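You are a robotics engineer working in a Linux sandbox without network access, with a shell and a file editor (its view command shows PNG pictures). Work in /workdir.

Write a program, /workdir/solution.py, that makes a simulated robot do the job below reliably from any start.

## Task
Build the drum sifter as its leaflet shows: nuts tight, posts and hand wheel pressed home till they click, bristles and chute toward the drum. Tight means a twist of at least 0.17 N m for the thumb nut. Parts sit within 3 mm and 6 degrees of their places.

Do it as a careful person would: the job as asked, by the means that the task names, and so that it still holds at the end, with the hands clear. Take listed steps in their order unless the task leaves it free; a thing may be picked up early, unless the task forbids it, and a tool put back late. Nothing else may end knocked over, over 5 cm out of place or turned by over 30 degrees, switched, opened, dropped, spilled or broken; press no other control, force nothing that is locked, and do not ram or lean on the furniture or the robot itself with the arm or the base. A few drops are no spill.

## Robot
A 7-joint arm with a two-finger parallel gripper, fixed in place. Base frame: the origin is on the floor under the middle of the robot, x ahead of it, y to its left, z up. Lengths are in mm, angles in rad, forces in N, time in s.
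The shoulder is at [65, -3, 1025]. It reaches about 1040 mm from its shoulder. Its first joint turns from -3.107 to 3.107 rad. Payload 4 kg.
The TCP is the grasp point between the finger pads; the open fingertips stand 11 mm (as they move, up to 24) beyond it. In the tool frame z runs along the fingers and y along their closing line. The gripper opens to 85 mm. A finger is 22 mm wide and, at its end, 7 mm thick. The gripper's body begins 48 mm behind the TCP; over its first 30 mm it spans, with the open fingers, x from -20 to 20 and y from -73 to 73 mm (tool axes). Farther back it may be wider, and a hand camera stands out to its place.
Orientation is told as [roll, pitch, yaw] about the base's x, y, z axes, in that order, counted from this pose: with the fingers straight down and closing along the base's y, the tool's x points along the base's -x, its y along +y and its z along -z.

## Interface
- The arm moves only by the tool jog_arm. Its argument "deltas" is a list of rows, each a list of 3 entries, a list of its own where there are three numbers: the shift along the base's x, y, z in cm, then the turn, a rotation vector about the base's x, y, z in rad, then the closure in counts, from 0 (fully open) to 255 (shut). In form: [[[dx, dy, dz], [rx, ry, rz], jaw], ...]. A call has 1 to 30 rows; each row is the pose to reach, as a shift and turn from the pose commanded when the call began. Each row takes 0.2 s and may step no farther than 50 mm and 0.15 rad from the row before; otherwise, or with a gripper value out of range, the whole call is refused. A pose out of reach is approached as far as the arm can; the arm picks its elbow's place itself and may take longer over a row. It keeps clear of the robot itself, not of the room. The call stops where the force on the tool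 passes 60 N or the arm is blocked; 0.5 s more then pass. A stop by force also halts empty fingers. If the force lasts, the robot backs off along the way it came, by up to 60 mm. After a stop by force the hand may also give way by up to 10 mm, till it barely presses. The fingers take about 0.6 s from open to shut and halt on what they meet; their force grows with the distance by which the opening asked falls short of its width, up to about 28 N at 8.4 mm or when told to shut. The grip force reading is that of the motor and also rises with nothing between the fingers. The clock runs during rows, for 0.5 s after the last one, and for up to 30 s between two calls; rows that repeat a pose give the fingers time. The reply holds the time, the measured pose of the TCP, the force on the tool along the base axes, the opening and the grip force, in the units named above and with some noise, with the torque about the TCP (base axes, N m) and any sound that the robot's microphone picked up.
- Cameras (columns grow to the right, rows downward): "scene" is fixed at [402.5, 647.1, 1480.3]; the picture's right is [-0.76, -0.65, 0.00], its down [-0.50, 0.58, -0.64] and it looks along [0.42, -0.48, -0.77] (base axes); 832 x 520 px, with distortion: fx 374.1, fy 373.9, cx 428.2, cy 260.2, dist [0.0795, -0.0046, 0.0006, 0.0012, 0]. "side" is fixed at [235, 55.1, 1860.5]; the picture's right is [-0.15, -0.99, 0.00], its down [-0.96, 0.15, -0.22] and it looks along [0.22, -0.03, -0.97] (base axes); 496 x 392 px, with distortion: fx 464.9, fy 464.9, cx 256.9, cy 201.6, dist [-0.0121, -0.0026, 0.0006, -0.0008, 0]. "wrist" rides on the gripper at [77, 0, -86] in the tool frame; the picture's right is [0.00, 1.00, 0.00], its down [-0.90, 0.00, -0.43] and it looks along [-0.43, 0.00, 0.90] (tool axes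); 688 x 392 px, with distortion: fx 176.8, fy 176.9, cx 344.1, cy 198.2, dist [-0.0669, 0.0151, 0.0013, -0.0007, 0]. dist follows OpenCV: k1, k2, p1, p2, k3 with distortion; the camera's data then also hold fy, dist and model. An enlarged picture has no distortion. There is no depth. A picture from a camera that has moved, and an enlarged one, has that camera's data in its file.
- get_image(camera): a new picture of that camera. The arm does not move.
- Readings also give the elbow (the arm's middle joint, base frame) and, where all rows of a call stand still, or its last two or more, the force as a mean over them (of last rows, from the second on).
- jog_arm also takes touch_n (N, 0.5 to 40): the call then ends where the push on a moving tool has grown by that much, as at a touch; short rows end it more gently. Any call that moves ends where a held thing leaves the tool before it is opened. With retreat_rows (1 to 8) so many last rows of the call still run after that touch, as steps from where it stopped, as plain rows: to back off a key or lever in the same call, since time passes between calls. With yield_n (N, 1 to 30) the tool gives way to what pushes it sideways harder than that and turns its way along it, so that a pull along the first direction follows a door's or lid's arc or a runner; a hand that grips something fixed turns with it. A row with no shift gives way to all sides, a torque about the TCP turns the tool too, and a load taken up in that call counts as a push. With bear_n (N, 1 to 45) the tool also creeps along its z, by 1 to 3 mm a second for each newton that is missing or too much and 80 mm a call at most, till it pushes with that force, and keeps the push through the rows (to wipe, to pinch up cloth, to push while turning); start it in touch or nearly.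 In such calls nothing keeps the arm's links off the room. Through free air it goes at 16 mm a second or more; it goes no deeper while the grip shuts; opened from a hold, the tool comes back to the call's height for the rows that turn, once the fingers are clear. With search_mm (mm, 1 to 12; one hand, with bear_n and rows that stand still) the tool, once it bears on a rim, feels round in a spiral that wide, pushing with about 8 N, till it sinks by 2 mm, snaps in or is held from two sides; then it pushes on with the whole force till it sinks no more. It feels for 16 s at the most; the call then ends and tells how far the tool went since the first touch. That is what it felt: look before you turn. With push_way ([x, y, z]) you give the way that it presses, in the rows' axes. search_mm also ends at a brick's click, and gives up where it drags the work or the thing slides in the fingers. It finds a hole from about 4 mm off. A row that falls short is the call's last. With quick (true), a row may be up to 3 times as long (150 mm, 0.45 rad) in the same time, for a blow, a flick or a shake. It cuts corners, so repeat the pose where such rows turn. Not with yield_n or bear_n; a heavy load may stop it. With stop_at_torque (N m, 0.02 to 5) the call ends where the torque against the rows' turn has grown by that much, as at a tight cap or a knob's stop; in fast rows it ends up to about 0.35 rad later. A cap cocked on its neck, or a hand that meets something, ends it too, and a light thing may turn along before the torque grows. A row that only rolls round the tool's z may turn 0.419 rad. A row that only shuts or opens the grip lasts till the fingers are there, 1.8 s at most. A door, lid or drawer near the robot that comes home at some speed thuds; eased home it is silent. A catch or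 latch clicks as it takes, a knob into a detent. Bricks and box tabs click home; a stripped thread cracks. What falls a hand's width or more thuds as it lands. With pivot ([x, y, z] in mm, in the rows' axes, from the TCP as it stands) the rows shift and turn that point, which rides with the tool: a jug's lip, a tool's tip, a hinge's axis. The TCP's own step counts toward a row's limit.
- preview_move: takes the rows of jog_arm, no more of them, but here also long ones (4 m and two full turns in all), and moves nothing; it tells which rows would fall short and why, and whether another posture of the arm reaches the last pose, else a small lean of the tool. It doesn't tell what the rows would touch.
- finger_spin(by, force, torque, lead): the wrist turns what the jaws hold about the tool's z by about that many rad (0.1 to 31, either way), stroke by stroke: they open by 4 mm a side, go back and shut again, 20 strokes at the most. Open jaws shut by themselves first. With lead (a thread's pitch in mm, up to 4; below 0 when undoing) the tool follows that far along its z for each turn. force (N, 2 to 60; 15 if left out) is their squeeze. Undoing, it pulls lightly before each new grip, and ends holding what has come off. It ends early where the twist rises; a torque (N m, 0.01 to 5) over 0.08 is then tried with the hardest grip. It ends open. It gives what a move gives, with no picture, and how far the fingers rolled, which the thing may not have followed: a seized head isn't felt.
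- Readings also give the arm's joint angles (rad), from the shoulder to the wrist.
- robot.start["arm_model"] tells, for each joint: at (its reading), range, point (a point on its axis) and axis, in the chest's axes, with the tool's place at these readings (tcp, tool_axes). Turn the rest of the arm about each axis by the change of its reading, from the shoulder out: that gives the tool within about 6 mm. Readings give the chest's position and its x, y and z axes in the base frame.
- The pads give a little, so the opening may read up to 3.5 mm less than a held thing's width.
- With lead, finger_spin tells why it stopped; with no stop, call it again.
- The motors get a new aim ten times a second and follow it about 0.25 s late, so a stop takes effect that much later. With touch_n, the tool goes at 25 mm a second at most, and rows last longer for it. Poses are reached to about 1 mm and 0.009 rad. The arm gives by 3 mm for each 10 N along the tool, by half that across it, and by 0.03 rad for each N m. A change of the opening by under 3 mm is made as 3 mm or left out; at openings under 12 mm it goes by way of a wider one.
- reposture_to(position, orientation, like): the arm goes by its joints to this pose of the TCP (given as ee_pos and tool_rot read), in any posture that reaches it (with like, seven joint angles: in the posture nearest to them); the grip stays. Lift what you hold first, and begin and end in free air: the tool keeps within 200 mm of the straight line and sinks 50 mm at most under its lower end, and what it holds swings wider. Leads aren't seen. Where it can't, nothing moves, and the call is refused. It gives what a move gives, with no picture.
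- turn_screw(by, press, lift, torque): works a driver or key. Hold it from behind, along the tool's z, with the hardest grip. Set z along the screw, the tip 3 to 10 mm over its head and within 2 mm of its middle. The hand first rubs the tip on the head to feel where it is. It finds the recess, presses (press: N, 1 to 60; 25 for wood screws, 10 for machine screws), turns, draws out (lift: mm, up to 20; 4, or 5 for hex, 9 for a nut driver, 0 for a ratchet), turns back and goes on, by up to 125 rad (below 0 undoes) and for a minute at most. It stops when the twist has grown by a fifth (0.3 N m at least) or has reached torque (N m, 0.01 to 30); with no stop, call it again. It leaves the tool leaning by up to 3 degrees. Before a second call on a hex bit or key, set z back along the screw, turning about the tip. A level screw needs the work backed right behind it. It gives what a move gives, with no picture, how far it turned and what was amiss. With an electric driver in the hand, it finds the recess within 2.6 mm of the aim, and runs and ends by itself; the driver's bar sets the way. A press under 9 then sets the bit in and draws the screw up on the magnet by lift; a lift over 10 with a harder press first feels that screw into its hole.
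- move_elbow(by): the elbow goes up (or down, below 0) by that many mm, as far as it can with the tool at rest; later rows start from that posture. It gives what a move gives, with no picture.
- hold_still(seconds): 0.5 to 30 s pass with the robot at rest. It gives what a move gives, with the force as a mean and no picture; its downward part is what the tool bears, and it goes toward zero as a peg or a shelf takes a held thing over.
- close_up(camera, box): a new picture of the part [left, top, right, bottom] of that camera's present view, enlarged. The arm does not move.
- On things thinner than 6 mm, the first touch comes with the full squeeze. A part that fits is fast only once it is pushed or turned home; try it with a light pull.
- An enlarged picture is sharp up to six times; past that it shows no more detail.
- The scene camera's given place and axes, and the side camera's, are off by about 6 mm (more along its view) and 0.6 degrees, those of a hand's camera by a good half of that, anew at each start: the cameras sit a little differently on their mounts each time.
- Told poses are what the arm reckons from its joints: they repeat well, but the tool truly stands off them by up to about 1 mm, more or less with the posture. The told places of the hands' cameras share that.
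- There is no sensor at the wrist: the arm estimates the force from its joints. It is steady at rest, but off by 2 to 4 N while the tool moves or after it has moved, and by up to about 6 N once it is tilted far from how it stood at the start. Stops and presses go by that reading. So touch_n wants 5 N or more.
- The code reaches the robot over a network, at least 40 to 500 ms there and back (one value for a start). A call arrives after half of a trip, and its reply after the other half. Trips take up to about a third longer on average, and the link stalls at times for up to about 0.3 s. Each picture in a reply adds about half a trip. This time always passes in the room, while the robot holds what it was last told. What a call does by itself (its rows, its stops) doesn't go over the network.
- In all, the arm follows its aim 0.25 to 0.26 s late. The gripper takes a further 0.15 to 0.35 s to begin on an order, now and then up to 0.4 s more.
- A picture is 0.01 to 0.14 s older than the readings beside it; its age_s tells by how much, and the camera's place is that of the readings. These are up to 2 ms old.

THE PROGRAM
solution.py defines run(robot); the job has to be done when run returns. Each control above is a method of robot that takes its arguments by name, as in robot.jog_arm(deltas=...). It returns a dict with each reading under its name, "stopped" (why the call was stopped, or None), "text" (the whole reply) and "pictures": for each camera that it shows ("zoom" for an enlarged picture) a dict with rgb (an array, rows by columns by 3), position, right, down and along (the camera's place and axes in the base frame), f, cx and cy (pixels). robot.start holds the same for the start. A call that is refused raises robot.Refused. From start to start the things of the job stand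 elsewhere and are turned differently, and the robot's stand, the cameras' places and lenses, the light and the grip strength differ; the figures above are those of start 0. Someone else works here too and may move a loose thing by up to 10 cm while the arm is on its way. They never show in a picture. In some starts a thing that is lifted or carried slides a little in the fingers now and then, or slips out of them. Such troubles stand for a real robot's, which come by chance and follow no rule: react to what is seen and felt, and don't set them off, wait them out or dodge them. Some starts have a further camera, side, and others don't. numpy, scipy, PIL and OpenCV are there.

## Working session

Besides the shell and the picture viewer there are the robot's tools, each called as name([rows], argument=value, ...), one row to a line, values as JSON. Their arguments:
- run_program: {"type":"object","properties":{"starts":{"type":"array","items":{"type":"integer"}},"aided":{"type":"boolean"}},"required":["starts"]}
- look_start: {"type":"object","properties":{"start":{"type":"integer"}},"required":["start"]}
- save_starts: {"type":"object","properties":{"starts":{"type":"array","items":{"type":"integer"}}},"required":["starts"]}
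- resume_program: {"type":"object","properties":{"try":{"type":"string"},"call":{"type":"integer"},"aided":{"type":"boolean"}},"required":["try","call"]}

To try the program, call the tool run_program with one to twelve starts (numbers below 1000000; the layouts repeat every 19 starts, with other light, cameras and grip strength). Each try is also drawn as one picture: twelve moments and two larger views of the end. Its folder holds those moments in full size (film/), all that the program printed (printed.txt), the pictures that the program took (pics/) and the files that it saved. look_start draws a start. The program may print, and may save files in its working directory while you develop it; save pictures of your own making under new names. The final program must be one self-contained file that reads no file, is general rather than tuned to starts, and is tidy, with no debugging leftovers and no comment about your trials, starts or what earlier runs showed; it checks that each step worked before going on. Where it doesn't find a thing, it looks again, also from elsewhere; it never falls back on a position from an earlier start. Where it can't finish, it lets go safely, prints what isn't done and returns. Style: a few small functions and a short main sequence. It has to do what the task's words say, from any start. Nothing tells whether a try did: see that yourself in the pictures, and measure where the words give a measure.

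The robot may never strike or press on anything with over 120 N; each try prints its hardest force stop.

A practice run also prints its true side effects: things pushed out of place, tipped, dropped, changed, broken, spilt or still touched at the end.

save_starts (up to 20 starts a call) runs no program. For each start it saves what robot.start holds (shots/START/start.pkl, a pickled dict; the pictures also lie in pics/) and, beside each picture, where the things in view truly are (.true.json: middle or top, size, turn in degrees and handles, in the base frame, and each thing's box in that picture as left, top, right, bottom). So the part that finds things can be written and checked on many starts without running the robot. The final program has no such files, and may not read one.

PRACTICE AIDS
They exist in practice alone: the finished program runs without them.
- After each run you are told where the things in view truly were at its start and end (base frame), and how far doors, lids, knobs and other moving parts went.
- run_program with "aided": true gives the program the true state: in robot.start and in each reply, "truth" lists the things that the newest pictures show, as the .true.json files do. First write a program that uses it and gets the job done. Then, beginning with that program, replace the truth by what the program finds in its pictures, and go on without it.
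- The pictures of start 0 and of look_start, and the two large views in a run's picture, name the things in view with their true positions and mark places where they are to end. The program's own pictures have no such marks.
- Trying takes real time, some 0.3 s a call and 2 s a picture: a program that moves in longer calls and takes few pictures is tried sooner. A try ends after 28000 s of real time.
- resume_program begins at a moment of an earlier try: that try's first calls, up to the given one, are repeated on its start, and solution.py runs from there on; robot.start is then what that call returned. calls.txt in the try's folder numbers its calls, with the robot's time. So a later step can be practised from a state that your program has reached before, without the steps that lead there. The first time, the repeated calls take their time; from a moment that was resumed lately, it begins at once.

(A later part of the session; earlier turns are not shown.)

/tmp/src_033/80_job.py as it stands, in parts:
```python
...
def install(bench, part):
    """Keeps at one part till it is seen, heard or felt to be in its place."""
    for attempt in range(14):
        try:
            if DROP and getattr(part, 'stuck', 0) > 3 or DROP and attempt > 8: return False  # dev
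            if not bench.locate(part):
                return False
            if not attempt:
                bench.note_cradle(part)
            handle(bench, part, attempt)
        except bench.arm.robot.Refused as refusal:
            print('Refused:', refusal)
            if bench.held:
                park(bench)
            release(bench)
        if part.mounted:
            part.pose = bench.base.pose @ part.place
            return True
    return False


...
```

run_program(starts=[194,196,197,202,203,205,207])

```text
start 194: the program ran to its end; ended at 1922 s after 648 calls; force stops 0; side effects: none; picture: runs/033_start194/film.png
truly, at the start (base frame, mm): long catch pan middle [404.0, 204.0, 755.0], turned -89.0 degrees; short catch pan middle [389.0, 82.0, 755.0], turned -89.0 degrees; drum stand middle [606.0, 488.0, 799.0], turned -93.0 degrees; axle keeper middle [710.0, 462.0, 746.0], turned -157.0 degrees; drum stand middle [604.0, 439.0, 799.0], turned -93.0 degrees; axle keeper middle [487.0, 380.0, 755.0], turned 171.0 degrees; mesh drum middle [375.0, -143.0, 802.0], turned -179.0 degrees; drum brush middle [552.0, -101.0, 758.0], turned -90.0 degrees; feed hopper middle [375.0, 431.0, 787.0], turned 14.0 degrees; thumb nut middle [457.0, 532.0, 751.0], turned 28.0 degrees; thumb nut middle [549.0, 394.0, 756.0], turned -128.0 degrees; thumb nut middle [526.0, 452.0, 756.0], turned -27.0 degrees; thumb nut middle [625.0, 552.0, 747.0], turned -124.0 degrees; hand wheel middle [820.0, -162.0, 752.0], turned 172.0 degrees; metal post middle [658.0, -49.0, 824.0], turned -90.0 degrees; metal post middle [658.0, -99.0, 824.0], turned -90.0 degrees
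truly, at the end (base frame, mm): long catch pan middle [576.0, 180.0, 773.0], turned -91.0 degrees; short catch pan middle [575.0, 75.0, 773.0], turned 89.0 degrees; drum stand middle [576.0, 265.0, 808.0], turned -91.0 degrees; axle keeper middle [575.0, 265.0, 864.0], turned 90.0 degrees; drum stand middle [574.0, 24.0, 808.0], turned -91.0 degrees; axle keeper middle [575.0, 24.0, 864.0], turned 90.0 degrees; mesh drum middle [575.0, 135.0, 852.0], turned 179.0 degrees; drum brush middle [629.0, 145.0, 905.0], turned -90.0 degrees; feed hopper middle [576.0, 252.0, 907.0], turned -90.0 degrees; thumb nut middle [602.0, 25.0, 877.0], turned 171.0 degrees; thumb nut middle [548.0, 265.0, 877.0], turned -155.0 degrees; thumb nut middle [602.0, 265.0, 877.0], turned -45.0 degrees; thumb nut middle [548.0, 25.0, 877.0], turned -86.0 degrees; hand wheel middle [574.0, -8.0, 852.0], turned -1.0 degrees; metal post middle [643.0, 84.0, 833.0], turned -50.0 degrees; metal post middle [515.0, 265.0, 833.0], turned -44.0 degrees
robot s 1922 real 2036

start 196: the program ran to its end; ended at 1913 s after 633 calls; force stops 0; side effects: none; picture: runs/033_start196/film.png
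truly, at the start (base frame, mm): long catch pan middle [350.0, 176.0, 755.0], turned -97.0 degrees; short catch pan middle [346.0, 42.0, 755.0], turned -98.0 degrees; drum stand middle [555.0, 455.0, 799.0], turned -90.0 degrees; axle keeper middle [390.0, 526.0, 746.0], turned -90.0 degrees; drum stand middle [555.0, 405.0, 799.0], turned -90.0 degrees; axle keeper middle [440.0, 298.0, 755.0], turned 2.0 degrees; mesh drum middle [310.0, -184.0, 802.0], turned -179.0 degrees; drum brush middle [510.0, -152.0, 758.0], turned -88.0 degrees; feed hopper middle [278.0, 364.0, 763.0], turned -65.0 degrees; thumb nut middle [655.0, 351.0, 747.0], turned -143.0 degrees; thumb nut middle [641.0, 222.0, 747.0], turned 70.0 degrees; thumb nut middle [687.0, 402.0, 747.0], turned -128.0 degrees; thumb nut middle [337.0, 481.0, 747.0], turned -166.0 degrees; hand wheel middle [451.0, -276.0, 752.0], turned 143.0 degrees; metal post middle [614.0, -98.0, 824.0], turned -88.0 degrees; metal post middle [616.0, -148.0, 824.0], turned -88.0 degrees
truly, at the end (base frame, mm): long catch pan middle [525.0, 130.0, 773.0], turned -90.0 degrees; short catch pan middle [525.0, 25.0, 773.0], turned 90.0 degrees; drum stand middle [525.0, -25.0, 808.0], turned -90.0 degrees; axle keeper middle [525.0, 215.0, 864.0], turned -91.0 degrees; drum stand middle [525.0, 215.0, 808.0], turned -90.0 degrees; axle keeper middle [525.0, -25.0, 864.0], turned 90.0 degrees; mesh drum middle [525.0, 84.0, 852.0], turned -180.0 degrees; drum brush middle [579.0, 95.0, 905.0], turned -90.0 degrees; feed hopper middle [524.0, 202.0, 907.0], turned -90.0 degrees; thumb nut middle [498.0, 215.0, 877.0], turned 168.0 degrees; thumb nut middle [498.0, -25.0, 877.0], turned 58.0 degrees; thumb nut middle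 [552.0, -25.0, 877.0], turned 99.0 degrees; thumb nut middle [552.0, 215.0, 877.0], turned 173.0 degrees; hand wheel middle [526.0, -58.0, 852.0], turned 0.0 degrees; metal post middle [593.0, 35.0, 833.0], turned 11.0 degrees; metal post middle [585.0, 215.0, 833.0], turned -148.0 degrees
robot s 1913 real 1993

start 197: the program ran to its end; ended at 1900 s after 570 calls; force stops 0; side effects: none; picture: runs/033_start197/film.png
truly, at the start (base frame, mm): long catch pan middle [364.0, 189.0, 755.0], turned -86.0 degrees; short catch pan middle [317.0, 34.0, 755.0], turned 120.0 degrees; drum stand middle [555.0, 455.0, 799.0], turned -90.0 degrees; axle keeper middle [447.0, 396.0, 755.0], turned -85.0 degrees; drum stand middle [555.0, 405.0, 799.0], turned -90.0 degrees; axle keeper middle [409.0, 530.0, 746.0], turned -119.0 degrees; mesh drum middle [349.0, -195.0, 802.0], turned 178.0 degrees; drum brush middle [717.0, -339.0, 749.0], turned 169.0 degrees; feed hopper middle [302.0, 357.0, 762.0], turned 2.0 degrees; thumb nut middle [510.0, 297.0, 756.0], turned 170.0 degrees; thumb nut middle [697.0, 351.0, 747.0], turned 1.0 degrees; thumb nut middle [641.0, 335.0, 747.0], turned -133.0 degrees; thumb nut middle [644.0, 32.0, 747.0], turned 113.0 degrees; hand wheel middle [760.0, -195.0, 752.0], turned 166.0 degrees; metal post middle [608.0, -105.0, 824.0], turned -90.0 degrees; metal post middle [608.0, -155.0, 824.0], turned -90.0 degrees
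truly, at the end (base frame, mm): long catch pan middle [525.0, 131.0, 773.0], turned 90.0 degrees; short catch pan middle [524.0, 25.0, 773.0], turned -91.0 degrees; drum stand middle [525.0, 215.0, 808.0], turned -90.0 degrees; axle keeper middle [524.0, -26.0, 864.0], turned -90.0 degrees; drum stand middle [525.0, -25.0, 808.0], turned -90.0 degrees; axle keeper middle [525.0, 215.0, 864.0], turned -90.0 degrees; mesh drum middle [525.0, 85.0, 852.0], turned -180.0 degrees; drum brush middle [579.0, 95.0, 905.0], turned -90.0 degrees; feed hopper middle [524.0, 202.0, 907.0], turned -90.0 degrees; thumb nut middle [552.0, -26.0, 877.0], turned 152.0 degrees; thumb nut middle [552.0, 214.0, 877.0], turned -20.0 degrees; thumb nut middle [498.0, 215.0, 877.0], turned -161.0 degrees; thumb nut middle [498.0, -25.0, 877.0], turned 94.0 degrees; hand wheel middle [525.0, -58.0, 852.0], turned 0.0 degrees; metal post middle [593.0, 34.0, 833.0], turned -121.0 degrees; metal post middle [585.0, 214.0, 833.0], turned -4.0 degrees
robot s 1900 real 2017

start 202: the program ran to its end; ended at 1827 s after 600 calls; force stops 0; side effects: none; picture: runs/033_start202/film.png
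truly, at the start (base frame, mm): long catch pan middle [350.0, 228.0, 755.0], turned -11.0 degrees; short catch pan middle [346.0, 91.0, 755.0], turned -105.0 degrees; drum stand middle [541.0, 519.0, 799.0], turned -85.0 degrees; axle keeper middle [588.0, 354.0, 755.0], turned 83.0 degrees; drum stand middle [546.0, 469.0, 799.0], turned -85.0 degrees; axle keeper middle [446.0, 383.0, 755.0], turned 74.0 degrees; mesh drum middle [341.0, -132.0, 802.0], turned -172.0 degrees; drum brush middle [483.0, -100.0, 758.0], turned -91.0 degrees; feed hopper middle [332.0, 444.0, 787.0], turned -8.0 degrees; thumb nut middle [722.0, 429.0, 747.0], turned -152.0 degrees; thumb nut middle [508.0, 588.0, 747.0], turned 6.0 degrees; thumb nut middle [665.0, 381.0, 747.0], turned -77.0 degrees; thumb nut middle [395.0, 611.0, 747.0], turned -164.0 degrees; hand wheel middle [464.0, -261.0, 752.0], turned 175.0 degrees; metal post middle [590.0, -52.0, 824.0], turned -91.0 degrees; metal post middle [589.0, -102.0, 824.0], turned -91.0 degrees
truly, at the end (base frame, mm): long catch pan middle [526.0, 180.0, 773.0], turned -90.0 degrees; short catch pan middle [524.0, 75.0, 773.0], turned -90.0 degrees; drum stand middle [525.0, 266.0, 808.0], turned -90.0 degrees; axle keeper middle [525.0, 266.0, 864.0], turned 90.0 degrees; drum stand middle [525.0, 25.0, 808.0], turned -90.0 degrees; axle keeper middle [525.0, 25.0, 864.0], turned 90.0 degrees; mesh drum middle [525.0, 134.0, 852.0], turned -180.0 degrees; drum brush middle [579.0, 145.0, 905.0], turned -90.0 degrees; feed hopper middle [525.0, 252.0, 907.0], turned -90.0 degrees; thumb nut middle [552.0, 25.0, 877.0], turned -48.0 degrees; thumb nut middle [498.0, 25.0, 877.0], turned -110.0 degrees; thumb nut middle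 [498.0, 265.0, 877.0], turned -96.0 degrees; thumb nut middle [552.0, 265.0, 877.0], turned -177.0 degrees; hand wheel middle [525.0, -8.0, 852.0], turned -180.0 degrees; metal post middle [593.0, 85.0, 833.0], turned -155.0 degrees; metal post middle [593.0, 205.0, 833.0], turned -1.0 degrees
robot s 1827 real 1955

start 203: the program ran to its end; ended at 1991 s after 594 calls; force stops 0; side effects: none; picture: runs/033_start203/film.png
truly, at the start (base frame, mm): long catch pan middle [341.0, 145.0, 755.0], turned 85.0 degrees; short catch pan middle [325.0, 28.0, 755.0], turned -89.0 degrees; drum stand middle [555.0, 405.0, 799.0], turned -90.0 degrees; axle keeper middle [675.0, 298.0, 746.0], turned 167.0 degrees; drum stand middle [555.0, 355.0, 799.0], turned -90.0 degrees; axle keeper middle [528.0, 453.0, 746.0], turned -80.0 degrees; mesh drum middle [324.0, -211.0, 802.0], turned 179.0 degrees; drum brush middle [502.0, -206.0, 758.0], turned -90.0 degrees; feed hopper middle [327.0, 349.0, 787.0], turned 16.0 degrees; thumb nut middle [665.0, 382.0, 747.0], turned 47.0 degrees; thumb nut middle [753.0, 396.0, 747.0], turned -80.0 degrees; thumb nut middle [494.0, 250.0, 756.0], turned 146.0 degrees; thumb nut middle [643.0, 99.0, 747.0], turned -88.0 degrees; hand wheel middle [753.0, -288.0, 752.0], turned -108.0 degrees; metal post middle [608.0, -155.0, 824.0], turned -90.0 degrees; metal post middle [608.0, -205.0, 824.0], turned -90.0 degrees
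truly, at the end (base frame, mm): long catch pan middle [526.0, 81.0, 773.0], turned -90.0 degrees; short catch pan middle [524.0, -25.0, 773.0], turned 90.0 degrees; drum stand middle [526.0, 165.0, 808.0], turned -90.0 degrees; axle keeper middle [525.0, -75.0, 864.0], turned 90.0 degrees; drum stand middle [525.0, -75.0, 808.0], turned -90.0 degrees; axle keeper middle [524.0, 165.0, 864.0], turned -91.0 degrees; mesh drum middle [525.0, 34.0, 852.0], turned 180.0 degrees; drum brush middle [579.0, 44.0, 905.0], turned -90.0 degrees; feed hopper middle [526.0, 152.0, 907.0], turned -90.0 degrees; thumb nut middle [552.0, 165.0, 877.0], turned 19.0 degrees; thumb nut middle [498.0, -75.0, 877.0], turned 164.0 degrees; thumb nut middle [552.0, -75.0, 877.0], turned 113.0 degrees; thumb nut middle [498.0, 165.0, 877.0], turned -131.0 degrees; hand wheel middle [524.0, -109.0, 852.0], turned 180.0 degrees; metal post middle [585.0, 165.0, 833.0], turned -3.0 degrees; metal post middle [465.0, 165.0, 833.0], turned -120.0 degrees
robot s 1991 real 2086

start 205: the program ran to its end; ended at 2041 s after 683 calls; force stops 0; side effects: none; picture: runs/033_start205/film.png
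truly, at the start (base frame, mm): long catch pan middle [351.0, 151.0, 755.0], turned -171.0 degrees; short catch pan middle [339.0, 25.0, 755.0], turned -91.0 degrees; drum stand middle [532.0, 471.0, 799.0], turned -85.0 degrees; axle keeper middle [542.0, 371.0, 755.0], turned -85.0 degrees; drum stand middle [537.0, 421.0, 799.0], turned -85.0 degrees; axle keeper middle [651.0, 510.0, 746.0], turned -2.0 degrees; mesh drum middle [351.0, -174.0, 802.0], turned 179.0 degrees; drum brush middle [502.0, -156.0, 758.0], turned -90.0 degrees; feed hopper middle [337.0, 355.0, 787.0], turned 0.0 degrees; thumb nut middle [647.0, 345.0, 747.0], turned -161.0 degrees; thumb nut middle [742.0, 360.0, 747.0], turned -159.0 degrees; thumb nut middle [703.0, 424.0, 747.0], turned 141.0 degrees; thumb nut middle [340.0, 463.0, 747.0], turned -155.0 degrees; hand wheel middle [516.0, -301.0, 753.0], turned 164.0 degrees; metal post middle [608.0, -105.0, 824.0], turned -90.0 degrees; metal post middle [608.0, -155.0, 824.0], turned -90.0 degrees
truly, at the end (base frame, mm): long catch pan middle [526.0, 131.0, 774.0], turned 89.0 degrees; short catch pan middle [526.0, 24.0, 773.0], turned 91.0 degrees; drum stand middle [526.0, 215.0, 808.0], turned -90.0 degrees; axle keeper middle [526.0, -26.0, 864.0], turned -91.0 degrees; drum stand middle [525.0, -26.0, 808.0], turned -91.0 degrees; axle keeper middle [525.0, 215.0, 864.0], turned -90.0 degrees; mesh drum middle [526.0, 85.0, 852.0], turned 180.0 degrees; drum brush middle [579.0, 95.0, 905.0], turned -90.0 degrees; feed hopper middle [524.0, 202.0, 907.0], turned -90.0 degrees; thumb nut middle [552.0, 214.0, 877.0], turned -179.0 degrees; thumb nut middle [498.0, -26.0, 877.0], turned 138.0 degrees; thumb nut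 middle [552.0, -26.0, 877.0], turned -179.0 degrees; thumb nut middle [498.0, 214.0, 877.0], turned -174.0 degrees; hand wheel middle [525.0, -58.0, 852.0], turned 0.0 degrees; metal post middle [593.0, 34.0, 833.0], turned 6.0 degrees; metal post middle [585.0, 214.0, 833.0], turned -135.0 degrees
robot s 2040 real 2157

start 207: the program ran to its end; ended at 1808 s after 592 calls; force stops 0; side effects: none; picture: runs/033_start207/film.png
truly, at the start (base frame, mm): long catch pan middle [387.0, 114.0, 755.0], turned -59.0 degrees; short catch pan middle [391.0, -37.0, 755.0], turned -98.0 degrees; drum stand middle [605.0, 405.0, 799.0], turned -90.0 degrees; axle keeper middle [695.0, 477.0, 746.0], turned -17.0 degrees; drum stand middle [605.0, 355.0, 799.0], turned -90.0 degrees; axle keeper middle [569.0, 279.0, 755.0], turned -119.0 degrees; mesh drum middle [374.0, -238.0, 802.0], turned -180.0 degrees; drum brush middle [533.0, -227.0, 758.0], turned -98.0 degrees; feed hopper middle [391.0, 311.0, 787.0], turned 4.0 degrees; thumb nut middle [322.0, 298.0, 747.0], turned 32.0 degrees; thumb nut middle [517.0, 490.0, 747.0], turned 155.0 degrees; thumb nut middle [733.0, 290.0, 747.0], turned -107.0 degrees; thumb nut middle [425.0, 464.0, 747.0], turned 69.0 degrees; hand wheel middle [685.0, -360.0, 752.0], turned 3.0 degrees; metal post middle [658.0, -155.0, 824.0], turned -90.0 degrees; metal post middle [658.0, -205.0, 824.0], turned -90.0 degrees
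truly, at the end (base frame, mm): long catch pan middle [576.0, 80.0, 773.0], turned -90.0 degrees; short catch pan middle [575.0, -26.0, 773.0], turned 90.0 degrees; drum stand middle [576.0, 165.0, 808.0], turned -90.0 degrees; axle keeper middle [575.0, 165.0, 864.0], turned 90.0 degrees; drum stand middle [575.0, -75.0, 808.0], turned -90.0 degrees; axle keeper middle [574.0, -76.0, 864.0], turned -90.0 degrees; mesh drum middle [575.0, 35.0, 852.0], turned 180.0 degrees; drum brush middle [629.0, 45.0, 905.0], turned -90.0 degrees; feed hopper middle [575.0, 152.0, 907.0], turned -90.0 degrees; thumb nut middle [602.0, -75.0, 877.0], turned 9.0 degrees; thumb nut middle [548.0, -75.0, 877.0], turned 119.0 degrees; thumb nut middle [602.0, 165.0, 877.0], turned 126.0 degrees; thumb nut middle [548.0, 165.0, 877.0], turned 61.0 degrees; hand wheel middle [574.0, -108.0, 852.0], turned 180.0 degrees; metal post middle [643.0, -15.0, 833.0], turned 10.0 degrees; metal post middle [515.0, 165.0, 833.0], turned -33.0 degrees
robot s 1808 real 1888
```

```bash
cd /workdir && cat sm.sh | head -20; ./sm.sh $(cd runs; ls -d 033_*); for r in runs/033_*; do echo $r clicks $(grep -c -E 'heard.*(snap|click)' $r/log.txt) twists $(grep -c -i 'twist' $r/log.txt) lost $(grep -c LOST $r/log.txt); done
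```

```text
#!/bin/bash
# sm.sh RUN... : one line per part
for r in "$@"; do echo "== $r $(grep -h ' real ' /workdir/runs/$r/log.txt | tail -1) | $(tr '\n' ' ' < /workdir/runs/$r/printed.txt | cut -c1-300)"; python3 - $r <<'P'
import sys,re
out=[];cur=''
for l in open(f'/workdir/runs/{sys.argv[1]}/log.txt'):
    w=l.split(); t=w[0]
    if 'PART' in l: out.append(cur); cur='%s %s:'%(t,l.split('PART ')[1].split(' <')[0].replace(' pan',''))
    elif w[1]=='short': cur+=' s%.0f'%float(w[2])
    elif w[1]=='offset':
        a,s,g=map(float,w[-3:]); cur+=' [%.1f %.1f %.2f]'%(a,s,g) if a<15 else ' @'
    elif w[1]=='LOST': cur+=' LOST'
    elif w[1]=='plan' and float(w[2])>25: cur+=' p%.0f'%float(w[2])
    elif w[1]=='goal' and float(w[2])>25: cur+=' g%.0f'%float(w[2])
    elif w[1]=='hold':
        v=[float(x) for x in re.search('<(.*)>',l)[1].replace('|','').split()]; a=sum(x*x for x in v[:3])**.5; b=sum(x*x for x in v[3:])**.5
        if a>3 or b>.04: cur+=' H%.0f/%.0f'%(a,b*57)
    elif w[1]=='truth': cur+=' T'+re.sub(r"[\[\]\(\)',]|\.0",'',l.split('truth ')[1].strip())
    elif w[1]=='found':
        m=re.search(r'found (\D+?) (\S+) \[([^\]]*)\]',l); sc=max(map(float,m[3].split(',')))
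== 033_start194  1922 real 2036 cpu 237 MB 489 | robot s 1922 real 2036 
 | 118 long: @ H4/3 s1 [3.2 3.8 0.02] H3/4 s1 [0.1 -0.4 0.00] | 233 short: @ s2 [0.4 -0.3 0.01] | 290 stand: @ s111 feel s1 [1.1 -0.1 0.00] | 354 stand: @ s124 feel s110 feel s-0 [0.2 -0.0 0.00] | 422 drum: @ H1/3 s4 feel s2 [2.7 0.5 0.02] | 479 keeper: @ s1 [1.3 0.0 0.00] | 534 keeper: @ p89 PARK s4 @ s-0 [1.3 0.4 0.00] | 619 nut: @ s6 r16 r16 r6! | 840 nut: @ s7 r17 r16 r5! | 1053 nut: @ p89 PARK s4 @ s6 r16 r16 r6! | 1304 nut: @ p3040 p50 PARK s4 @ s6 r17 r16 r6! | 1572 wheel: @ s16 snap feel s-2 | 1620 post: @ s2 snap | 1669 post: @ trk s3 snap | 1715 post: @ s1 snap | 1765 post: @ s3 snap | 1810 brush: @ trk trk s1 [0.7 0.9 0.00] | 1865 hopper: @ s2 [0.5 1.0 0.01]
== 033_start196  1913 real 1993 cpu 238 MB 504 | robot s 1913 real 1993 
 | 121 long: @ s-2 [1.8 0.0 0.00] | 196 short: @ s0 [0.7 -0.8 0.00] | 248 stand: @ s1 [0.4 -0.7 0.00] | 311 stand: @ s111 feel s1 [0.5 0.6 0.00] | 369 drum: @ s2 [3.1 -0.4 0.01] | 421 keeper: @ s1 [1.2 -0.4 0.00] | 473 keeper: @ s3 feel s1 [0.5 -0.2 0.01] | 547 nut: @ low0.00 wide0.66 @ p90 PARK s4 @ s7 r18 r16 r5! | 848 nut: @ s7 r17 r16 r5! | 1070 nut: @ s6 r16 r16 r6! | 1297 nut: @ p78 PARK s3 @ s7 r16 r16 r6! | 1556 wheel: @ s16 snap feel s-1 | 1611 post: @ s2 snap | 1661 post: low0.35 @ s2 snap | 1710 post: low0.36 @ s2 snap | 1756 post: @ s2 snap | 1804 brush: @ trk trk s0 [0.6 -0.5 0.00] | 1859 hopper: @ s2 [1.1 0.8 0.00]
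== 033_start197  1900 real 2017 cpu 224 MB 516 | robot s 1900 real 2017 
 | 135 long: @ s-0 [0.6 0.1 0.00] | 226 short: @ s2 [1.2 0.4 0.00] | 278 stand: @ s0 [0.9 -0.1 0.00] | 349 stand: @ s1 [0.6 -0.1 0.00] | 413 drum: @ s2 [1.9 0.6 0.00] | 467 keeper: @ s12 feel s1 [1.8 0.3 0.00] | 529 keeper: @ s1 [0.6 0.3 0.00] | 589 nut: @ s6 r14 r16 r8! | 827 nut: @ s7 r17 r16 r5! | 1048 nut: @ trk trk s6 r17 r16 r5! | 1276 nut: @ trk s7 r18 r16 r5! | 1507 wheel: @ s12 snap feel s-0 | 1558 post: @ s2 snap | 1613 post: @ trk s3 snap | 1663 post: @ s2 snap | 1714 post: @ s1 snap | 1764 brush: @ trk H2/3 trk s9 feel s0 [0.6 -0.3 0.00] | 1840 hopper: @ s2 [0.6 0.6 0.05]
== 033_start202  1827 real 1955 cpu 232 MB 516 | robot s 1827 real 1955 
 UNWIND UNWIND | 127 long: @ s5 feel s-1 [1.3 -0.5 0.00] | 206 short: @ s1 [0.7 -0.5 0.00] | 251 stand: @ s111 feel s1 [1.8 -0.1 0.00] | 314 stand: @ s1 [0.5 0.1 0.00] | 374 drum: @ H1/4 s2 [1.8 0.3 0.00] | 424 keeper: @ s11 feel s0 [1.6 0.0 0.00] | 480 keeper: @ s1 [0.2 -0.2 0.00] | 531 nut: @ s7 r17 r16 r5! | 749 nut: @ s7 r17 r16 r5! | 965 nut: @ p87 PARK s3 @ trk s6 r17 r16 r6! | 1222 nut: @ p88 PARK s3 @ s6 r16 r16 r6! | 1484 wheel: @ snap s-1 | 1529 post: @ s2 snap | 1578 post: @ s3 snap | 1628 post: @ s3 snap | 1674 post: @ s2 snap | 1719 brush: @ trk trk s0 [1.6 1.0 0.00] | 1773 hopper: @ s1 [1.2 1.3 0.00]
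== 033_start203  1991 real 2086 cpu 229 MB 524 | robot s 1991 real 2086 
 | 138 long: @ H3/1 s-2 [1.0 -0.4 0.00] | 237 short: @ s0 [1.4 -0.8 0.00] | 302 stand: @ s110 feel s1 [0.7 0.1 0.00] | 373 stand: @ s112 feel s1 [0.4 0.3 0.00] | 439 drum: @ H1/6 s2 [2.6 0.5 0.00] | 496 keeper: @ s11 feel s1 [1.7 0.4 0.00] | 563 keeper: @ s11 feel s1 [0.5 0.8 0.01] | 639 nut: @ s6 r15 r16 r7! | 872 nut: @ s6 r16 r16 r6! | 1092 nut: @ p92 H3/1 PARK s3 @ s12 feel s6 r16 r16 r6! | 1372 nut: @ s7 r18 r16 r5! | 1612 wheel: @ s17 snap feel s-1 | 1662 post: @ s2 snap | 1716 post: @ s4 snap | 1768 post: @ s3 snap | 1822 post: @ s2 snap | 1872 brush: @ trk trk s1 [1.1 0.6 0.00] | 1924 hopper: @ s2 [1.2 1.5 0.02]
== 033_start205  2040 real 2157 cpu 244 MB 519 | robot s 2040 real 2157 
 | 125 long: @ s1 [0.9 1.2 0.01] | 199 short: @ H4/1 s5 feel s-0 [3.0 -0.1 0.00] H2/2 s2 [1.3 -0.8 0.01] | 297 stand: @ s112 feel s1 [1.5 -0.1 0.00] | 364 stand: @ s0 [0.5 -0.6 0.00] | 427 drum: @ s3 feel s1 [0.6 -0.1 0.01] | 497 keeper: @ s11 feel s3 feel s1 [1.8 0.4 0.00] | 561 keeper: @ s0 [1.5 1.3 0.00] | 617 nut: @ s7 r17 r16 r5! | 842 nut: @ s7 r17 r16 r5! | 1056 nut: @ p91 PARK s3 @ s7 r16 r16 r7! | 1325 nut: @ p88 PARK s3 @ LOST @ p353 @ s7 r17 r16 r5! | 1641 wheel: @ s17 snap feel s-1 | 1696 post: @ s2 snap | 1746 post: @ s2 snap | 1794 post: @ s1 snap | 1843 post: @ s2 snap | 1891 brush: @ @ trk trk s1 [0.3 -4.5 0.00] | 1982 hopper: @ s1 [0.5 0.9 0.00]
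== 033_start207  1808 real 1888 cpu 220 MB 520 | robot s 1808 real 1888 
 | 114 long: @ s0 [0.9 0.1 0.00] | 194 short: @ H3/1 s1 [0.8 0.3 0.00] | 243 stand: @ s111 feel s16 feel s0 [0.2 -0.3 0.01] | 325 stand: @ s0 [0.4 -0.1 0.01] | 382 drum: @ s3 feel s0 [3.7 0.4 0.01] | 448 keeper: @ s1 [1.2 -0.6 0.00] | 494 keeper: @ s2 [0.8 -0.8 0.00] | 548 nut: @ s7 r18 r16 r5! | 761 nut: @ p77 PARK s4 @ s7 r15 r16 r8! | 1022 nut: @ H3/0 s7 r14 r16 r8! | 1249 nut: @ s7 r17 r16 r6! | 1471 wheel: @ s16 snap feel s-2 | 1522 post: @ s2 snap | 1574 post: @ trk s3 snap | 1618 post: @ s2 snap | 1665 post: @ s2 snap | 1710 brush: @ trk trk s2 [0.5 -0.3 0.00] | 1753 hopper: @ s2 [0.9 0.1 0.04]
runs/033_start194 clicks 5 twists 4 lost 0
runs/033_start196 clicks 5 twists 4 lost 0
runs/033_start197 clicks 5 twists 4 lost 0
runs/033_start202 clicks 5 twists 4 lost 0
runs/033_start203 clicks 5 twists 4 lost 0
runs/033_start205 clicks 5 twists 4 lost 1
runs/033_start207 clicks 5 twists 4 lost 0
```

View /workdir/runs/033_start205/film.png

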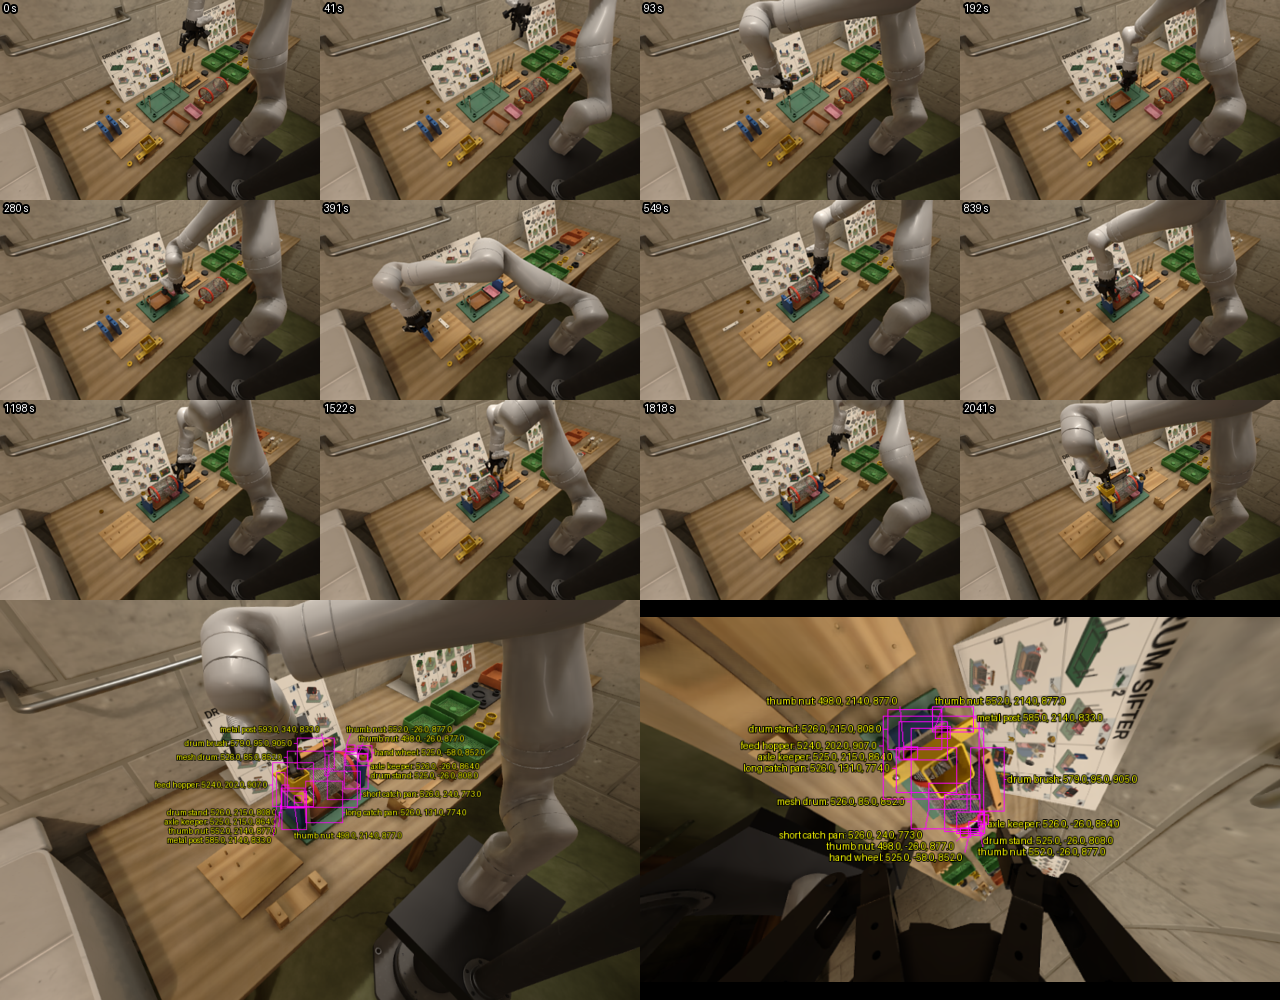

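```bash
cd /workdir && sed -i "s/DROP and attempt > 8/DROP and attempt > 11/" src/80_job.py && ./build.sh "FAST=True; LATEST=14; DROP={'long pan':.15,'short pan':.15,'stand':.25,'drum':.3,'keeper':.5,'nut':.55,'wheel':.7,'post':.5,'brush':.95,'hopper':.5}"
```

```text
ok 2.2 s 1586 lines
```

run_program(starts=[114,115,117,119,122,104,105])

```text
start 114: the program ran to its end; ended at 1869 s after 906 calls; force stops 0; side effects: none; picture: runs/034_start114/film.png
truly, at the start (base frame, mm): long catch pan middle [416.0, 143.0, 755.0], turned -88.0 degrees; short catch pan middle [380.0, -1.0, 755.0], turned 108.0 degrees; drum stand middle [605.0, 405.0, 799.0], turned -90.0 degrees; axle keeper middle [724.0, 336.0, 746.0], turned 101.0 degrees; drum stand middle [605.0, 355.0, 799.0], turned -90.0 degrees; axle keeper middle [506.0, 329.0, 755.0], turned -12.0 degrees; mesh drum middle [376.0, -233.0, 802.0], turned 176.0 degrees; drum brush middle [552.0, -206.0, 758.0], turned -90.0 degrees; feed hopper middle [406.0, 331.0, 784.0], turned -8.0 degrees; thumb nut middle [430.0, 452.0, 747.0], turned -25.0 degrees; thumb nut middle [509.0, 398.0, 756.0], turned -110.0 degrees; thumb nut middle [730.0, 419.0, 747.0], turned 61.0 degrees; thumb nut middle [767.0, 240.0, 747.0], turned 94.0 degrees; hand wheel middle [563.0, -371.0, 752.0], turned -48.0 degrees; metal post middle [658.0, -155.0, 824.0], turned -90.0 degrees; metal post middle [658.0, -205.0, 824.0], turned -90.0 degrees
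truly, at the end (base frame, mm): long catch pan middle [576.0, 79.0, 774.0], turned -90.0 degrees; short catch pan middle [574.0, -24.0, 773.0], turned -90.0 degrees; drum stand middle [576.0, 166.0, 808.0], turned -90.0 degrees; axle keeper middle [574.0, -75.0, 864.0], turned 91.0 degrees; drum stand middle [576.0, -76.0, 808.0], turned -90.0 degrees; axle keeper middle [576.0, 166.0, 864.0], turned -90.0 degrees; mesh drum middle [575.0, 35.0, 852.0], turned -180.0 degrees; drum brush middle [552.0, -206.0, 758.0], turned -90.0 degrees; feed hopper middle [406.0, 331.0, 784.0], turned -8.0 degrees; thumb nut middle [548.0, 165.0, 883.0], turned 140.0 degrees; thumb nut middle [602.0, 165.0, 883.0], turned 132.0 degrees; thumb nut middle [602.0, -75.0, 883.0], turned -32.0 degrees; thumb nut middle [548.0, -75.0, 883.0], turned -69.0 degrees; hand wheel middle [576.0, -108.0, 852.0], turned -180.0 degrees; metal post middle [643.0, 105.0, 833.0], turned -160.0 degrees; metal post middle [651.0, -75.0, 776.0], turned -81.0 degrees
Not done: the post and all after it.
Not done: the post and all after it.
robot s 1869 real 1710

start 115: the program ran to its end; ended at 1346 s after 653 calls; force stops 0; side effects: none; picture: runs/034_start115/film.png
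truly, at the start (base frame, mm): long catch pan middle [360.0, 275.0, 755.0], turned -90.0 degrees; short catch pan middle [371.0, 136.0, 755.0], turned -178.0 degrees; drum stand middle [555.0, 555.0, 799.0], turned -90.0 degrees; axle keeper middle [643.0, 657.0, 746.0], turned -109.0 degrees; drum stand middle [555.0, 505.0, 799.0], turned -90.0 degrees; axle keeper middle [535.0, 647.0, 746.0], turned 139.0 degrees; mesh drum middle [356.0, -77.0, 802.0], turned 180.0 degrees; drum brush middle [457.0, -55.0, 756.0], turned 92.0 degrees; feed hopper middle [330.0, 437.0, 787.0], turned 8.0 degrees; thumb nut middle [396.0, 383.0, 750.0], turned 157.0 degrees; thumb nut middle [423.0, 457.0, 756.0], turned 36.0 degrees; thumb nut middle [737.0, 504.0, 747.0], turned -140.0 degrees; thumb nut middle [486.0, 442.0, 756.0], turned -122.0 degrees; hand wheel middle [715.0, -75.0, 752.0], turned 180.0 degrees; metal post middle [608.0, -5.0, 824.0], turned -90.0 degrees; metal post middle [608.0, -55.0, 824.0], turned -90.0 degrees
truly, at the end (base frame, mm): long catch pan middle [524.0, 232.0, 773.0], turned -90.0 degrees; short catch pan middle [524.0, 125.0, 773.0], turned -90.0 degrees; drum stand middle [526.0, 315.0, 808.0], turned -90.0 degrees; axle keeper middle [638.0, 748.0, 746.0], turned -109.0 degrees; drum stand middle [524.0, 74.0, 808.0], turned -90.0 degrees; axle keeper middle [526.0, 74.0, 864.0], turned 90.0 degrees; mesh drum middle [525.0, 181.0, 852.0], turned 180.0 degrees; drum brush middle [643.0, -35.0, 747.0], turned -87.0 degrees; feed hopper middle [526.0, 302.0, 907.0], turned -90.0 degrees; thumb nut middle [396.0, 383.0, 750.0], turned 157.0 degrees; thumb nut middle [423.0, 457.0, 756.0], turned 36.0 degrees; thumb nut middle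 [737.0, 504.0, 747.0], turned -140.0 degrees; thumb nut middle [486.0, 442.0, 756.0], turned -122.0 degrees; hand wheel middle [715.0, -75.0, 752.0], turned 180.0 degrees; metal post middle [593.0, 135.0, 833.0], turned -6.0 degrees; metal post middle [465.0, 315.0, 833.0], turned -27.0 degrees
Not done: the keeper and all after it.
Not done: the brush and all after it.
robot s 1346 real 1368

start 117: the program ran to its end; ended at 1710 s after 818 calls; force stops 0; side effects: none; picture: runs/034_start117/film.png
truly, at the start (base frame, mm): long catch pan middle [384.0, 230.0, 755.0], turned 129.0 degrees; short catch pan middle [392.0, 93.0, 755.0], turned -97.0 degrees; drum stand middle [605.0, 505.0, 799.0], turned -90.0 degrees; axle keeper middle [420.0, 579.0, 746.0], turned 1.0 degrees; drum stand middle [605.0, 455.0, 799.0], turned -90.0 degrees; axle keeper middle [606.0, 384.0, 755.0], turned -157.0 degrees; mesh drum middle [376.0, -145.0, 802.0], turned 180.0 degrees; drum brush middle [559.0, -103.0, 758.0], turned -88.0 degrees; feed hopper middle [397.0, 402.0, 787.0], turned -2.0 degrees; thumb nut middle [784.0, 458.0, 747.0], turned 146.0 degrees; thumb nut middle [725.0, 418.0, 747.0], turned 113.0 degrees; thumb nut middle [534.0, 449.0, 756.0], turned 81.0 degrees; thumb nut middle [327.0, 399.0, 747.0], turned 114.0 degrees; hand wheel middle [747.0, -289.0, 752.0], turned 38.0 degrees; metal post middle [663.0, -47.0, 824.0], turned -88.0 degrees; metal post middle [665.0, -97.0, 824.0], turned -88.0 degrees
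truly, at the end (base frame, mm): long catch pan middle [575.0, 182.0, 773.0], turned 90.0 degrees; short catch pan middle [575.0, 75.0, 773.0], turned 89.0 degrees; drum stand middle [576.0, 266.0, 808.0], turned -90.0 degrees; axle keeper middle [574.0, 25.0, 864.0], turned -89.0 degrees; drum stand middle [574.0, 25.0, 808.0], turned -90.0 degrees; axle keeper middle [576.0, 266.0, 864.0], turned 90.0 degrees; mesh drum middle [575.0, 136.0, 852.0], turned 180.0 degrees; drum brush middle [559.0, -103.0, 758.0], turned -88.0 degrees; feed hopper middle [397.0, 402.0, 787.0], turned -2.0 degrees; thumb nut middle [548.0, 25.0, 883.0], turned 132.0 degrees; thumb nut middle [548.0, 265.0, 883.0], turned 72.0 degrees; thumb nut middle [602.0, 265.0, 883.0], turned -31.0 degrees; thumb nut middle [602.0, 25.0, 883.0], turned 173.0 degrees; hand wheel middle [574.0, -7.0, 852.0], turned 180.0 degrees; metal post middle [725.0, 55.0, 795.0], turned -71.0 degrees; metal post middle [643.0, 205.0, 833.0], turned -15.0 degrees
Not done: the post and all after it.
robot s 1710 real 1632

start 119: the program ran to its end; ended at 2802 s after 1281 calls; force stops 0; side effects: none; picture: runs/034_start119/film.png
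truly, at the start (base frame, mm): long catch pan middle [356.0, 91.0, 755.0], turned 173.0 degrees; short catch pan middle [365.0, -56.0, 755.0], turned -76.0 degrees; drum stand middle [544.0, 341.0, 799.0], turned -93.0 degrees; axle keeper middle [590.0, 459.0, 746.0], turned -63.0 degrees; drum stand middle [541.0, 292.0, 799.0], turned -93.0 degrees; axle keeper middle [443.0, 332.0, 755.0], turned 72.0 degrees; mesh drum middle [344.0, -281.0, 802.0], turned -176.0 degrees; drum brush middle [497.0, -278.0, 758.0], turned -91.0 degrees; feed hopper middle [284.0, 306.0, 784.0], turned -157.0 degrees; thumb nut middle [363.0, 444.0, 747.0], turned 130.0 degrees; thumb nut middle [502.0, 463.0, 747.0], turned -130.0 degrees; thumb nut middle [708.0, 423.0, 747.0], turned 137.0 degrees; thumb nut middle [489.0, 414.0, 747.0], turned 161.0 degrees; hand wheel middle [684.0, -182.0, 752.0], turned 102.0 degrees; metal post middle [603.0, -229.0, 824.0], turned -91.0 degrees; metal post middle [603.0, -279.0, 824.0], turned -91.0 degrees
truly, at the end (base frame, mm): long catch pan middle [526.0, 30.0, 773.0], turned -90.0 degrees; short catch pan middle [526.0, -74.0, 773.0], turned 90.0 degrees; drum stand middle [525.0, 115.0, 808.0], turned -90.0 degrees; axle keeper middle [525.0, 115.0, 864.0], turned -90.0 degrees; drum stand middle [525.0, -125.0, 808.0], turned -90.0 degrees; axle keeper middle [524.0, -126.0, 864.0], turned 90.0 degrees; mesh drum middle [525.0, -16.0, 852.0], turned 0.0 degrees; drum brush middle [579.0, -5.0, 904.0], turned 90.0 degrees; feed hopper middle [526.0, 102.0, 907.0], turned -90.0 degrees; thumb nut middle [552.0, 115.0, 883.0], turned 38.0 degrees; thumb nut middle [498.0, -125.0, 883.0], turned 66.0 degrees; thumb nut middle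 [552.0, -125.0, 883.0], turned 81.0 degrees; thumb nut middle [498.0, 115.0, 883.0], turned 43.0 degrees; hand wheel middle [524.0, -158.0, 852.0], turned 0.0 degrees; metal post middle [593.0, -65.0, 833.0], turned 40.0 degrees; metal post middle [585.0, 115.0, 833.0], turned -137.0 degrees
Not done: the brush and all after it.
robot s 2802 real 2296

start 122: the program ran to its end; ended at 2472 s after 1162 calls; force stops 0; side effects: none; picture: runs/034_start122/film.png
truly, at the start (base frame, mm): long catch pan middle [333.0, 160.0, 755.0], turned -89.0 degrees; short catch pan middle [326.0, 42.0, 755.0], turned -79.0 degrees; drum stand middle [555.0, 455.0, 799.0], turned -90.0 degrees; axle keeper middle [695.0, 438.0, 746.0], turned -12.0 degrees; drum stand middle [555.0, 405.0, 799.0], turned -90.0 degrees; axle keeper middle [574.0, 262.0, 749.0], turned 81.0 degrees; mesh drum middle [309.0, -181.0, 802.0], turned -179.0 degrees; drum brush middle [757.0, -236.0, 749.0], turned 166.0 degrees; feed hopper middle [317.0, 392.0, 787.0], turned 5.0 degrees; thumb nut middle [334.0, 527.0, 747.0], turned 140.0 degrees; thumb nut middle [421.0, 427.0, 756.0], turned 110.0 degrees; thumb nut middle [664.0, 507.0, 747.0], turned 1.0 degrees; thumb nut middle [570.0, 322.0, 756.0], turned -148.0 degrees; hand wheel middle [544.0, -114.0, 761.0], turned 54.0 degrees; metal post middle [606.0, -104.0, 824.0], turned -92.0 degrees; metal post middle [605.0, -154.0, 824.0], turned -92.0 degrees
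truly, at the end (base frame, mm): long catch pan middle [525.0, 130.0, 773.0], turned -90.0 degrees; short catch pan middle [526.0, 25.0, 773.0], turned -90.0 degrees; drum stand middle [526.0, 216.0, 808.0], turned -90.0 degrees; axle keeper middle [525.0, -25.0, 864.0], turned -90.0 degrees; drum stand middle [526.0, -26.0, 808.0], turned -90.0 degrees; axle keeper middle [526.0, 216.0, 864.0], turned -90.0 degrees; mesh drum middle [526.0, 85.0, 852.0], turned 0.0 degrees; drum brush middle [577.0, 96.0, 904.0], turned -90.0 degrees; feed hopper middle [526.0, 202.0, 907.0], turned -90.0 degrees; thumb nut middle [498.0, 215.0, 883.0], turned 8.0 degrees; thumb nut middle [498.0, -25.0, 883.0], turned 76.0 degrees; thumb nut middle [552.0, -25.0, 883.0], turned 148.0 degrees; thumb nut middle [538.0, 220.0, 880.0], turned 104.0 degrees; hand wheel middle [526.0, -58.0, 852.0], turned 0.0 degrees; metal post middle [593.0, 155.0, 833.0], turned -13.0 degrees; metal post middle [585.0, 215.0, 833.0], turned -130.0 degrees
Not done: the brush and all after it.
robot s 2472 real 2234

start 104: the program ran to its end; ended at 1758 s after 754 calls; force stops 0; side effects: none; picture: runs/034_start104/film.png
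truly, at the start (base frame, mm): long catch pan middle [327.0, 218.0, 755.0], turned -89.0 degrees; short catch pan middle [336.0, 87.0, 755.0], turned -116.0 degrees; drum stand middle [547.0, 518.0, 799.0], turned -88.0 degrees; axle keeper middle [426.0, 510.0, 755.0], turned 130.0 degrees; drum stand middle [548.0, 468.0, 799.0], turned -88.0 degrees; axle keeper middle [532.0, 345.0, 755.0], turned 106.0 degrees; mesh drum middle [333.0, -141.0, 802.0], turned -175.0 degrees; drum brush middle [768.0, -204.0, 749.0], turned -18.0 degrees; feed hopper middle [287.0, 460.0, 784.0], turned 150.0 degrees; thumb nut middle [476.0, 645.0, 747.0], turned -84.0 degrees; thumb nut middle [578.0, 625.0, 747.0], turned 1.0 degrees; thumb nut middle [399.0, 315.0, 747.0], turned 103.0 degrees; thumb nut middle [702.0, 412.0, 747.0], turned -136.0 degrees; hand wheel middle [561.0, -264.0, 752.0], turned 24.0 degrees; metal post middle [584.0, -52.0, 824.0], turned -89.0 degrees; metal post middle [584.0, -102.0, 824.0], turned -89.0 degrees
truly, at the end (base frame, mm): long catch pan middle [526.0, 182.0, 773.0], turned 90.0 degrees; short catch pan middle [523.0, 65.0, 788.0], turned 84.0 degrees; drum stand middle [525.0, 266.0, 808.0], turned -90.0 degrees; axle keeper middle [526.0, 24.0, 864.0], turned 90.0 degrees; drum stand middle [526.0, 24.0, 808.0], turned -90.0 degrees; axle keeper middle [526.0, 266.0, 864.0], turned 90.0 degrees; mesh drum middle [526.0, 135.0, 852.0], turned 0.0 degrees; drum brush middle [768.0, -204.0, 749.0], turned -18.0 degrees; feed hopper middle [287.0, 460.0, 784.0], turned 150.0 degrees; thumb nut middle [552.0, 265.0, 883.0], turned 179.0 degrees; thumb nut middle [552.0, 25.0, 883.0], turned -91.0 degrees; thumb nut middle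 [498.0, 265.0, 883.0], turned 12.0 degrees; thumb nut middle [498.0, 25.0, 883.0], turned 80.0 degrees; hand wheel middle [527.0, -8.0, 852.0], turned -180.0 degrees; metal post middle [593.0, 85.0, 833.0], turned -18.0 degrees; metal post middle [622.0, 58.0, 747.0], turned 0.0 degrees
Not done: the post and all after it.
robot s 1758 real 1635

start 105: the program ran to its end; ended at 2384 s after 1052 calls; force stops 0; side effects: dr nut2 on the floor; picture: runs/034_start105/film.png
truly, at the start (base frame, mm): long catch pan middle [414.0, 204.0, 755.0], turned -92.0 degrees; short catch pan middle [405.0, 95.0, 755.0], turned -90.0 degrees; drum stand middle [627.0, 494.0, 799.0], turned -92.0 degrees; axle keeper middle [493.0, 470.0, 755.0], turned -125.0 degrees; drum stand middle [625.0, 444.0, 799.0], turned -92.0 degrees; axle keeper middle [455.0, 573.0, 746.0], turned 67.0 degrees; mesh drum middle [380.0, -111.0, 802.0], turned -173.0 degrees; drum brush middle [530.0, -153.0, 758.0], turned 92.0 degrees; feed hopper middle [348.0, 441.0, 784.0], turned -155.0 degrees; thumb nut middle [693.0, 607.0, 747.0], turned -96.0 degrees; thumb nut middle [784.0, 390.0, 747.0], turned 106.0 degrees; thumb nut middle [330.0, 313.0, 747.0], turned -59.0 degrees; thumb nut middle [699.0, 231.0, 747.0], turned 14.0 degrees; hand wheel middle [776.0, -148.0, 752.0], turned -12.0 degrees; metal post middle [653.0, -97.0, 824.0], turned -99.0 degrees; metal post middle [645.0, -147.0, 824.0], turned -99.0 degrees
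truly, at the end (base frame, mm): long catch pan middle [575.0, 181.0, 773.0], turned -90.0 degrees; short catch pan middle [575.0, 75.0, 773.0], turned 90.0 degrees; drum stand middle [574.0, 265.0, 808.0], turned -90.0 degrees; axle keeper middle [576.0, 25.0, 864.0], turned 90.0 degrees; drum stand middle [575.0, 25.0, 808.0], turned -90.0 degrees; axle keeper middle [574.0, 265.0, 864.0], turned -90.0 degrees; mesh drum middle [574.0, 134.0, 852.0], turned -180.0 degrees; drum brush middle [629.0, 144.0, 905.0], turned -90.0 degrees; feed hopper middle [576.0, 252.0, 907.0], turned -90.0 degrees; thumb nut middle [548.0, 25.0, 883.0], turned 133.0 degrees; thumb nut middle [602.0, 25.0, 883.0], turned 50.0 degrees; thumb nut middle [-3.0, 462.0, 10.0], turned 52.0 degrees; thumb nut middle [602.0, 265.0, 883.0], turned -92.0 degrees; hand wheel middle [575.0, -9.0, 852.0], turned -180.0 degrees; metal post middle [643.0, 205.0, 833.0], turned 174.0 degrees; metal post middle [643.0, 85.0, 833.0], turned -9.0 degrees
Not done: the nut and all after it.
robot s 2384 real 2064
```

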